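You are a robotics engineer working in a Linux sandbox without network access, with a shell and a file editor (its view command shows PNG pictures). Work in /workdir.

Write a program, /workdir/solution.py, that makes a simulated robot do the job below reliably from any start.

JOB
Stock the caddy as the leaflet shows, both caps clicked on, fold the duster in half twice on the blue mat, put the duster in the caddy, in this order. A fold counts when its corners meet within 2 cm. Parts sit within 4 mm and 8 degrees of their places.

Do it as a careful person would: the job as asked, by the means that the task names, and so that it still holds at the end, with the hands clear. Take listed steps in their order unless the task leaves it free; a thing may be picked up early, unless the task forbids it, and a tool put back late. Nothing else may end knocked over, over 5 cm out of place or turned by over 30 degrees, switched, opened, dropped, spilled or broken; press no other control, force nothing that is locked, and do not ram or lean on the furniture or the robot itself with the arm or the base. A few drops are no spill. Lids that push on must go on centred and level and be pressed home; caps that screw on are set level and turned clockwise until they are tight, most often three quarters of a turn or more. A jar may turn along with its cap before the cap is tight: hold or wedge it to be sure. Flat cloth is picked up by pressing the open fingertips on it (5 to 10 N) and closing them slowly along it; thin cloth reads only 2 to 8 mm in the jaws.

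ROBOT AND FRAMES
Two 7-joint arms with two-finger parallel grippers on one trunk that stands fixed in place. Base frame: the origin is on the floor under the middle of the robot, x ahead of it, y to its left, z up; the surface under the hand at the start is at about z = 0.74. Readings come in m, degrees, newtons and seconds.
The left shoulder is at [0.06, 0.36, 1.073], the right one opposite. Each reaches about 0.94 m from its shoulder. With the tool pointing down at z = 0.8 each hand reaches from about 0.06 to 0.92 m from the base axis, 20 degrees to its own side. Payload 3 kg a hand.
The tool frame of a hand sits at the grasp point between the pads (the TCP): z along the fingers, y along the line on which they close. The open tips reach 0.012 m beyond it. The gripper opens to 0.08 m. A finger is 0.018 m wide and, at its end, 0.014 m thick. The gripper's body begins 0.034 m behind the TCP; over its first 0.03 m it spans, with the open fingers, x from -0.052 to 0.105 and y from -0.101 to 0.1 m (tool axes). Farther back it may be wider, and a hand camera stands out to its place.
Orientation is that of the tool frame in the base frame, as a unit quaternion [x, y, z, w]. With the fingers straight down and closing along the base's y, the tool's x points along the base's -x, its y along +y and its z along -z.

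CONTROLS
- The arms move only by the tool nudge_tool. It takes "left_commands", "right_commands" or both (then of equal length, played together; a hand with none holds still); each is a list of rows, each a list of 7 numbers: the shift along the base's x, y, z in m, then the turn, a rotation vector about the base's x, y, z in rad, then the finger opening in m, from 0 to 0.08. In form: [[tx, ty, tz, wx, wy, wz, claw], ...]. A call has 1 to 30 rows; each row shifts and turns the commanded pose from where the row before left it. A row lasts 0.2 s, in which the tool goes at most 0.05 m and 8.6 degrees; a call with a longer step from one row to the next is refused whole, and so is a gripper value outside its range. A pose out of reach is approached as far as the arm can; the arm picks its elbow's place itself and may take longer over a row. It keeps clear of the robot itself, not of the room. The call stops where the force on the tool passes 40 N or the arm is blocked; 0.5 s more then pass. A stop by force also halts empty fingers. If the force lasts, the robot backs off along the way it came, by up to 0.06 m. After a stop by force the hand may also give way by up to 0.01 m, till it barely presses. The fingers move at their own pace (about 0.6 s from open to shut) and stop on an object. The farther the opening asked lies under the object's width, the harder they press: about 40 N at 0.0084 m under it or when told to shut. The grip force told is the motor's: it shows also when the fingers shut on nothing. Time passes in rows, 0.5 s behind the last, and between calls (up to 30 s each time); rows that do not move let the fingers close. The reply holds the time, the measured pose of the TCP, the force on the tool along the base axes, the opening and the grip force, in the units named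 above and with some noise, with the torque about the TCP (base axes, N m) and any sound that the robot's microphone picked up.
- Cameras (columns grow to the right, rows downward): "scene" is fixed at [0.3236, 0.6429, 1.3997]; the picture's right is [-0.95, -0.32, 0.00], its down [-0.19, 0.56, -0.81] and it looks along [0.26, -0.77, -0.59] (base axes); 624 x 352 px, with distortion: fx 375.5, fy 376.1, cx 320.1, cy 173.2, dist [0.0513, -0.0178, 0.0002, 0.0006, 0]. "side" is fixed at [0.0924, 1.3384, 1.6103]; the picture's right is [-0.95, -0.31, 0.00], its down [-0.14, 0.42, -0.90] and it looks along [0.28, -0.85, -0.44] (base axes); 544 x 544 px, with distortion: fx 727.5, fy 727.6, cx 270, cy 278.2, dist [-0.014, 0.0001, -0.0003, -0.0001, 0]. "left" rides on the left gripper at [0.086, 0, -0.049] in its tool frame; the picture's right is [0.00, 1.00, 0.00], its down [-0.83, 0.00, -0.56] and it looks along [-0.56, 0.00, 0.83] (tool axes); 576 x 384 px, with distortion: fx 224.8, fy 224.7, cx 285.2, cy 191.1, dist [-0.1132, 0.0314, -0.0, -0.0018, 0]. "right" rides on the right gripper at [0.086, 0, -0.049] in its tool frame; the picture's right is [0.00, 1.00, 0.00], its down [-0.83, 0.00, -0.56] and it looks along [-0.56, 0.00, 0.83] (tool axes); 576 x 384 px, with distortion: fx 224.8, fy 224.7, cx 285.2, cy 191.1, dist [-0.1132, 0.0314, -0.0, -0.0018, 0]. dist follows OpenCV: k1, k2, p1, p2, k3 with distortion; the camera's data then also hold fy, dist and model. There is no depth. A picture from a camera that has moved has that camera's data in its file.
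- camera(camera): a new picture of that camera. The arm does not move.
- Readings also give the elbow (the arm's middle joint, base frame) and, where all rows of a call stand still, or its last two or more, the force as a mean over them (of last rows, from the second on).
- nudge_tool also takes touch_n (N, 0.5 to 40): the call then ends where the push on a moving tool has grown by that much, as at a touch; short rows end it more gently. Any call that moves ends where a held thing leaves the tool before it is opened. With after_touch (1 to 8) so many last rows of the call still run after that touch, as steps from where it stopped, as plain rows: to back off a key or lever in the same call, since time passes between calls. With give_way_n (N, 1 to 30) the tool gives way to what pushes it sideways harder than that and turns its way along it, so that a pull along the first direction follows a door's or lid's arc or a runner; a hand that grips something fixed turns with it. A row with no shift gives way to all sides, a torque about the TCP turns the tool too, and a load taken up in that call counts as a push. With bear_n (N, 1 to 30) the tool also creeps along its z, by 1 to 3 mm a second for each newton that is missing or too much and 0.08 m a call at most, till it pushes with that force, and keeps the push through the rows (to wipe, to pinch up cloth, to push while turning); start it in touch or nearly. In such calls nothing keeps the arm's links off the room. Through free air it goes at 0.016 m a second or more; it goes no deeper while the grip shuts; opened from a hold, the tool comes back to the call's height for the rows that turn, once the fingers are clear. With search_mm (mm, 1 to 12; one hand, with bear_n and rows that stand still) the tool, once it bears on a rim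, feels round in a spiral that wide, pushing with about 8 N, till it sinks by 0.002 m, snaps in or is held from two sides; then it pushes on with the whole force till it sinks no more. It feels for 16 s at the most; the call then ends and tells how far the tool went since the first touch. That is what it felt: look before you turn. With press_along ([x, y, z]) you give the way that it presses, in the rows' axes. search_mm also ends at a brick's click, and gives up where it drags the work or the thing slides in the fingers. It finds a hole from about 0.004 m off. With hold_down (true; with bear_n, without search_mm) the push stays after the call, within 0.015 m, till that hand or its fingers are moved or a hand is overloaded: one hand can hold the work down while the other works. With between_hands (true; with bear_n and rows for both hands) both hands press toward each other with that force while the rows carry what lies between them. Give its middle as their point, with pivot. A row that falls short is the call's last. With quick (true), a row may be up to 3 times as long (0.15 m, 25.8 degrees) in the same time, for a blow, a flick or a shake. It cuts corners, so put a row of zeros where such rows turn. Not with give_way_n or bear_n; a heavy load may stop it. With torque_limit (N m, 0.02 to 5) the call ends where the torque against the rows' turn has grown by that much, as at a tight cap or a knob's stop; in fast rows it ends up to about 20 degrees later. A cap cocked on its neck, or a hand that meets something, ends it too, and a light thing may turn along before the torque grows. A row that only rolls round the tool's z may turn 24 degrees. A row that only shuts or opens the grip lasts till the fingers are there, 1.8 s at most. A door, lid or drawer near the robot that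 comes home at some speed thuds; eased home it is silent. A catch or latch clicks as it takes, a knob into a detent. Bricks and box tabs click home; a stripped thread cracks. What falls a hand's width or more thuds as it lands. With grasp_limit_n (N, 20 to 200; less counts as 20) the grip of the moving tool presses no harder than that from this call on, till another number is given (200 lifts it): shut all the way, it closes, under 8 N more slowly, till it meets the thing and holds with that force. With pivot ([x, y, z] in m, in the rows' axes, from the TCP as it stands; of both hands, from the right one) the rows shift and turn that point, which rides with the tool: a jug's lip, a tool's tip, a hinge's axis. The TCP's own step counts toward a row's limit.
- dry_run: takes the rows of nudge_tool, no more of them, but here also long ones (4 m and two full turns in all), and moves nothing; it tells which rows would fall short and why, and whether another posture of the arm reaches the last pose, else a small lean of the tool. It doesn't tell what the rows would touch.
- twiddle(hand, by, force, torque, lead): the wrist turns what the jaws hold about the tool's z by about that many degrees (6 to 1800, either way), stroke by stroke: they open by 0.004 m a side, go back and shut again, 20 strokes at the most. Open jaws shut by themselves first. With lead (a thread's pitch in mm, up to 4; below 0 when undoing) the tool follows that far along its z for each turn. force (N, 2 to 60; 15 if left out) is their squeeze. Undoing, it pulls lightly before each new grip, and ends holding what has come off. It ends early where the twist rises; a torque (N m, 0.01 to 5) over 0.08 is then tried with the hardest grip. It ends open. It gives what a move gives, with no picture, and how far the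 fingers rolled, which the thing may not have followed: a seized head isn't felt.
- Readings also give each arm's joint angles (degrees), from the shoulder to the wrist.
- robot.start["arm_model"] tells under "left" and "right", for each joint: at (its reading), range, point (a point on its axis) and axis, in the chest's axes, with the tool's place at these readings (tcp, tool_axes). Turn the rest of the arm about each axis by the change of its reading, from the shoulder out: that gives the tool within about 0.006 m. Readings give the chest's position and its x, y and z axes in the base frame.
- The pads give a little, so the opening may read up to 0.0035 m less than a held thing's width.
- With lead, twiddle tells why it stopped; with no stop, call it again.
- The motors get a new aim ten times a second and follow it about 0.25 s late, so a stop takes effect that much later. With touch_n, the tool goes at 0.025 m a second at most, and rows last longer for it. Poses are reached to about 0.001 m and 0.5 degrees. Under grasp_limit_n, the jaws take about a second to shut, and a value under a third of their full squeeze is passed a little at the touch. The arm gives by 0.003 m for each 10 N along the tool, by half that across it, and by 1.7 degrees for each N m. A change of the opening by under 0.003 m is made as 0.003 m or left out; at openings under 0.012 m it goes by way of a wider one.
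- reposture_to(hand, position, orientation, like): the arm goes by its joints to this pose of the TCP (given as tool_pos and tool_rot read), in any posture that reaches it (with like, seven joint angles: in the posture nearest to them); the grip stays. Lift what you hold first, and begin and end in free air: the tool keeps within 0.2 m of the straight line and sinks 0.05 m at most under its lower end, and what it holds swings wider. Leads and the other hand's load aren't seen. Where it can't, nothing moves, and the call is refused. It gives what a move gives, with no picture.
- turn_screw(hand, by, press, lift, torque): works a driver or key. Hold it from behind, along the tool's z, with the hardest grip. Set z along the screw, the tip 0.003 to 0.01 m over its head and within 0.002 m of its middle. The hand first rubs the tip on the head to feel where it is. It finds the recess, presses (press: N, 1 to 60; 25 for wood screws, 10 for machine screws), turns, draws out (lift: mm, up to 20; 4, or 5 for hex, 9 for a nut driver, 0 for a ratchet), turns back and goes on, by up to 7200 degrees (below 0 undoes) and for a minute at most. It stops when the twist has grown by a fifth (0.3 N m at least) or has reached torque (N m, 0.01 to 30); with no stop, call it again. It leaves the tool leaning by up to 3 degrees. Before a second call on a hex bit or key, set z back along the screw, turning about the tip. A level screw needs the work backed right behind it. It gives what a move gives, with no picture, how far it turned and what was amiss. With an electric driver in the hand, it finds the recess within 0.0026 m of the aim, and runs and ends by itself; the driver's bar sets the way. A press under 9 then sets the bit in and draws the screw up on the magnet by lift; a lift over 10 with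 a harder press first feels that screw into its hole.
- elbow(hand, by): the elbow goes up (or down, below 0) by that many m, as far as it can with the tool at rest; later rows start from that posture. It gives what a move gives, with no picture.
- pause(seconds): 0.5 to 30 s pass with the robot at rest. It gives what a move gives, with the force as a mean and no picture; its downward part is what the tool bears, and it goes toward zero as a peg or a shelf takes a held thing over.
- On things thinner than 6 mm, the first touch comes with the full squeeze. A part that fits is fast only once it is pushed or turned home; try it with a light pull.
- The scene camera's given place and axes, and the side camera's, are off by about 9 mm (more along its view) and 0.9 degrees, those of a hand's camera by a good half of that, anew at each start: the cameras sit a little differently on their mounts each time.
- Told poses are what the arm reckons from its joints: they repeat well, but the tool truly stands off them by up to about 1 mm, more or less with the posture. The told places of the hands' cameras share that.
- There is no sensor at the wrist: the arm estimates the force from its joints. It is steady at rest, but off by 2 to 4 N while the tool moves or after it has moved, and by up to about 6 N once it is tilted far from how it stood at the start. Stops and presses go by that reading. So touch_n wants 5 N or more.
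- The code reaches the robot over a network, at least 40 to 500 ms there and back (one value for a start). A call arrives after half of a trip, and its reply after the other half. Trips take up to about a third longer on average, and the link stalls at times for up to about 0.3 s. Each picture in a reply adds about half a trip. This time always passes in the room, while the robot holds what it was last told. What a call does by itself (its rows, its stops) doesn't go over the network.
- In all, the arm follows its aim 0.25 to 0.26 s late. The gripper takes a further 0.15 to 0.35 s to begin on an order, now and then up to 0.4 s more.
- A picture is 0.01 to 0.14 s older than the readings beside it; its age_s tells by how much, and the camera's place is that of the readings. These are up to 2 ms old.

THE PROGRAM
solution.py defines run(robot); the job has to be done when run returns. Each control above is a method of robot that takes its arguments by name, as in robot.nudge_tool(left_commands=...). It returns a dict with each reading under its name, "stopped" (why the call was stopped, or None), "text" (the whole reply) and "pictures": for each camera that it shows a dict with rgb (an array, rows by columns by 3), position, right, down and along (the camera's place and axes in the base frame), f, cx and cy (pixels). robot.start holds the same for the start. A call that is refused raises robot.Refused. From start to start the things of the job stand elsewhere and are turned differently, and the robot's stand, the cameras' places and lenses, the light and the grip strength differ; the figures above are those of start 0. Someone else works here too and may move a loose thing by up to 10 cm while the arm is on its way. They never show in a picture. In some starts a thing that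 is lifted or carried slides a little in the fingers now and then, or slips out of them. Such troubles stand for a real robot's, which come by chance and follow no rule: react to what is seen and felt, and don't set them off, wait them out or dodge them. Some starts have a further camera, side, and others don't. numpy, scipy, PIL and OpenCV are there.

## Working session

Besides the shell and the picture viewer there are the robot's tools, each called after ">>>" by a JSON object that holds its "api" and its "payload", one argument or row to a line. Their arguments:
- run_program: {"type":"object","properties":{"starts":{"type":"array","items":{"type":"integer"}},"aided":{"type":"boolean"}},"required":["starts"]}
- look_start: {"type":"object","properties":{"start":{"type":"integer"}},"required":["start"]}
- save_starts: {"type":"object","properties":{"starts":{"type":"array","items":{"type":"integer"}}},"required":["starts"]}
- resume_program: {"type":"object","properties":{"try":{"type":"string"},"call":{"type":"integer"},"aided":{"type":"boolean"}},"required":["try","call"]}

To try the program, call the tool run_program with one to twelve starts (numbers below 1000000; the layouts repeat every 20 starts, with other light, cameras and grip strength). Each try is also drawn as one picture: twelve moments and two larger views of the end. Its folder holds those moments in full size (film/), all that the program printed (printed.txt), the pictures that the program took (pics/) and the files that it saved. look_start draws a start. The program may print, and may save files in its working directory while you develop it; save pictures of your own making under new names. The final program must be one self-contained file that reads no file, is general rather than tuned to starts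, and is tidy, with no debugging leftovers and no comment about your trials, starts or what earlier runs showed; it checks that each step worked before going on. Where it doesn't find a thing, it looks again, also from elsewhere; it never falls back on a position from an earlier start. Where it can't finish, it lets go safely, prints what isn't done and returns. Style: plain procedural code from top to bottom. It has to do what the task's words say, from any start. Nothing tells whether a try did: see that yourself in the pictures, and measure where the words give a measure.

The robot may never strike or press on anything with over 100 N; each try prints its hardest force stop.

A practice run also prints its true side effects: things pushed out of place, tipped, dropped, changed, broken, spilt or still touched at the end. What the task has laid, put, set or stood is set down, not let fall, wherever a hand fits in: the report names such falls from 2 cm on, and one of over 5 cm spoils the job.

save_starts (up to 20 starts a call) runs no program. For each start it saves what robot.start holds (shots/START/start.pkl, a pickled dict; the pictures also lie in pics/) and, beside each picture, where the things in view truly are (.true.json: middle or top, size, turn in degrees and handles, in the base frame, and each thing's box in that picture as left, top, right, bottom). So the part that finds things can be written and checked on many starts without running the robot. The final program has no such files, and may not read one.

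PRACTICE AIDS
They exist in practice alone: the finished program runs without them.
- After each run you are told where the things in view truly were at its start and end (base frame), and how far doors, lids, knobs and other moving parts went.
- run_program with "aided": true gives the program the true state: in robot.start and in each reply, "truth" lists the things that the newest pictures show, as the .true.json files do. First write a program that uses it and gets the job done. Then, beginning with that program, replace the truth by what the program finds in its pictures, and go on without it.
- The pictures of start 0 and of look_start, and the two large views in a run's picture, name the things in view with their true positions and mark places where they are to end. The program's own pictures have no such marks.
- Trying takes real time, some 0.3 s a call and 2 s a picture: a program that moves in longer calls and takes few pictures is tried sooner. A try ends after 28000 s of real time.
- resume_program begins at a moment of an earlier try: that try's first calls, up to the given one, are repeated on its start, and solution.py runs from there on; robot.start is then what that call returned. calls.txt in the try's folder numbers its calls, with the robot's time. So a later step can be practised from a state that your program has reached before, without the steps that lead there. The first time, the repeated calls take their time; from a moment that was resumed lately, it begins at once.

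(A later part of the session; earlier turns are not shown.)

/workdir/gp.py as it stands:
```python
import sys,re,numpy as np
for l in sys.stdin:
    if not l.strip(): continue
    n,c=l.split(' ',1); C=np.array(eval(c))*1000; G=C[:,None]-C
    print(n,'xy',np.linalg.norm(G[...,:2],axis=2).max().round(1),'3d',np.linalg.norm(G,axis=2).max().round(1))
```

>>> {"api": "run_program", "payload": {
  "starts": [530]
}}

```text
start 530: the program ran to its end; ended at 1959 s after 779 calls; force stops 0; side effects: none; picture: runs/096_start530/film.png
truly, at the start (base frame, m): screen spray middle [0.81, -0.245, 0.788], turned 131.0 degrees; swab tube middle [0.861, -0.35, 0.775], turned -166.0 degrees; dusting brush middle [0.53, -0.099, 0.777], turned -66.0 degrees; key cleaner middle [0.77, -0.356, 0.78], turned -123.0 degrees; spray cap middle [0.778, -0.185, 0.753], turned -50.0 degrees; tube cap middle [0.596, -0.171, 0.748], turned 161.0 degrees; duster middle [0.604, -0.04, 0.76], its own corners [[0.568, -0.051, 0.741], [0.624, -0.114, 0.741], [0.566, -0.116, 0.792], [0.665, 0.08, 0.742]], 25% lying open; blue mat top [0.797, -0.158, 0.74], turned -90.0 degrees; caddy top [0.632, -0.313, 0.744], turned 173.0 degrees; caddy middle [0.628, -0.345, 0.752], turned 173.0 degrees; keyboard middle [0.34, -0.708, 1.044], turned 180.0 degrees; postal box lid flap middle [0.652, 0.3, 0.741], turned to 0.0 degrees (shut 90.0, open 0.0); postal box right lid wing middle [0.54, 0.394, 0.741], turned to 0.0 degrees (shut 90.0, open 0.0); postal box lid middle [0.652, 0.397, 0.741], turned to 0.0 degrees (shut 90.0, open 0.0)
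truly, at the end (base frame, m): screen spray middle [0.684, -0.445, 0.792], turned 115.0 degrees; swab tube middle [0.633, -0.439, 0.779], turned 118.0 degrees; dusting brush middle [0.588, -0.433, 0.781], turned -58.0 degrees; key cleaner middle [0.547, -0.428, 0.784], turned -124.0 degrees; spray cap middle [0.684, -0.445, 0.831], turned -47.0 degrees; tube cap middle [0.633, -0.439, 0.815], turned 29.0 degrees; duster middle [0.635, -0.314, 0.749], its own corners [[0.713, -0.255, 0.749], [0.706, -0.255, 0.756], [0.716, -0.259, 0.753], [0.642, -0.341, 0.754]], 26% lying open; blue mat top [0.797, -0.158, 0.74], turned -90.0 degrees; caddy top [0.632, -0.313, 0.744], turned 173.0 degrees; caddy middle [0.629, -0.345, 0.752], turned 173.0 degrees; postal box right lid wing middle [0.54, 0.394, 0.741], turned to 0.0 degrees (shut 90.0, open 0.0); postal box right back ear middle [0.53, 0.5, 0.741], turned to 0.0 degrees (shut 90.0, open 0.0); postal box lid middle [0.652, 0.397, 0.741], turned to 0.0 degrees (shut 90.0, open 0.0); postal box back wall middle [0.652, 0.499, 0.741], turned to -0.0 degrees (shut 90.0, open 0.0); postal box lid flap middle [0.652, 0.3, 0.741], turned to 0.0 degrees (shut 90.0, open 0.0); postal box right side middle [0.53, 0.607, 0.741], turned to 0.0 degrees (shut 90.0, open 0.0)
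truly, parts that move: postal box lid flap turns from 90 (shut) to 0 (open) degrees: 0 at the start, 0 to 0 on the way, 0 at the end; postal box right lid wing turns from 90 (shut) to 0 (open) degrees: 0 at the start, 0 to 0 on the way, 0 at the end; postal box lid turns from 90 (shut) to 0 (open) degrees: 0 at the start, 0 to 0 on the way, 0 at the end; postal box right back ear turns from 90 (shut) to 0 (open) degrees: 0 at the start, 0 to 0 on the way, 0 at the end; tool box lid turns from 0 (shut) to 105 (open) degrees: -0 at the start, -0 to -0 on the way, -0 at the end; postal box back wall turns from 90 (shut) to 0 (open) degrees: -0 at the start, -0 to -0 on the way, -0 at the end; postal box right side turns from 90 (shut) to 0 (open) degrees: 0 at the start, 0 to 0 on the way, 0 at the end; postal box left lid wing turns from 90 (shut) to 0 (open) degrees: 0 at the start, 0 to 0 on the way, 0 at the end
```

```bash
cd /workdir; echo '530 [[0.713, -0.255, 0.749], [0.706, -0.255, 0.756], [0.716, -0.259, 0.753], [0.642, -0.341, 0.754]]' | python gp.py; cmp solution.py runs/096_start530/solution.py && echo "solution.py is the file just run"; cat runs/096_start530/printed.txt
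```

```text
530 xy 111.5 3d 111.6
solution.py is the file just run
```

View /workdir/runs/096_start530/film.png

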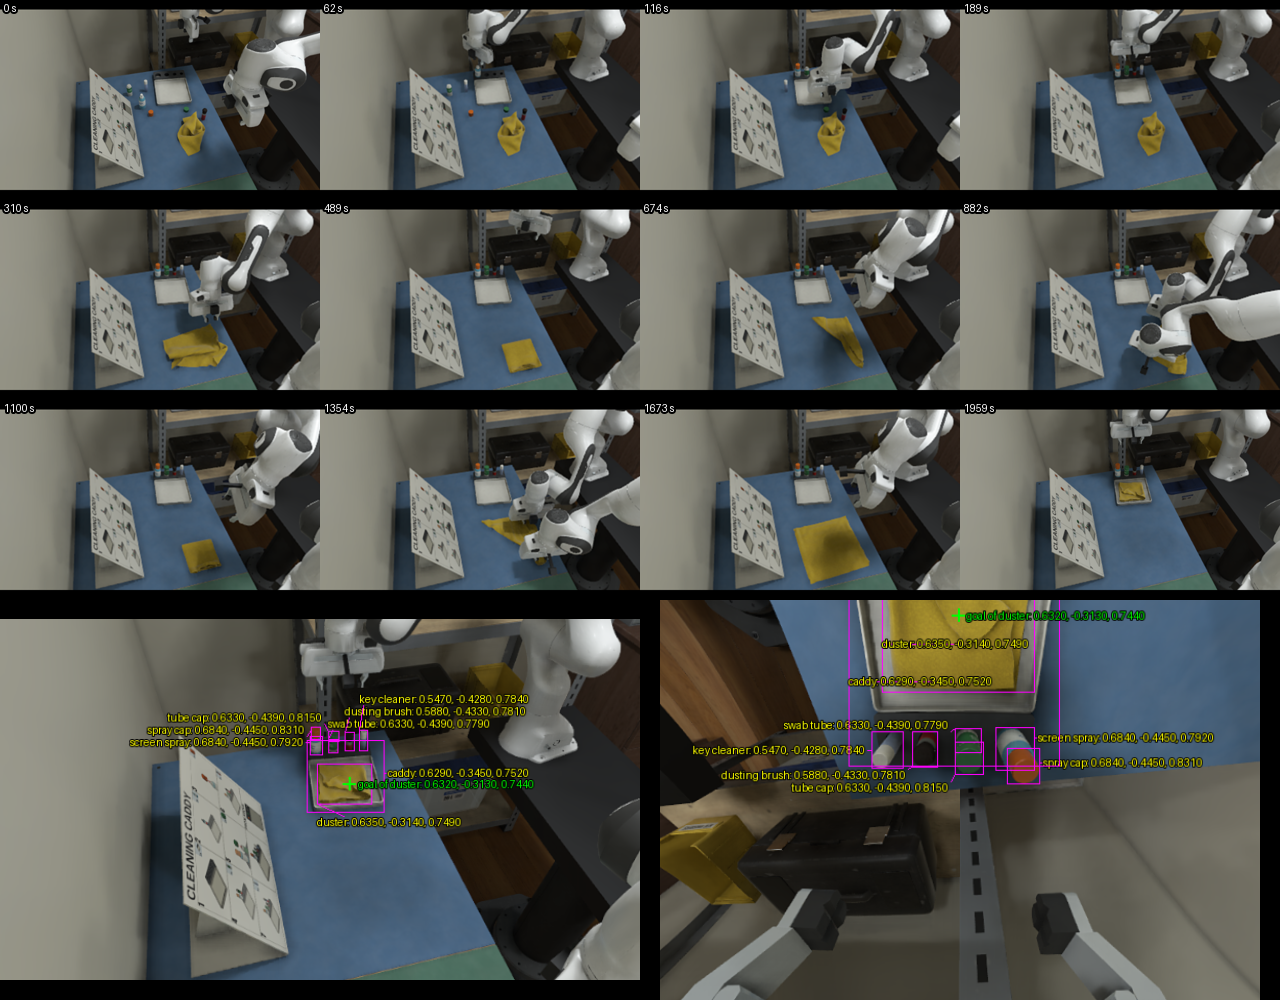

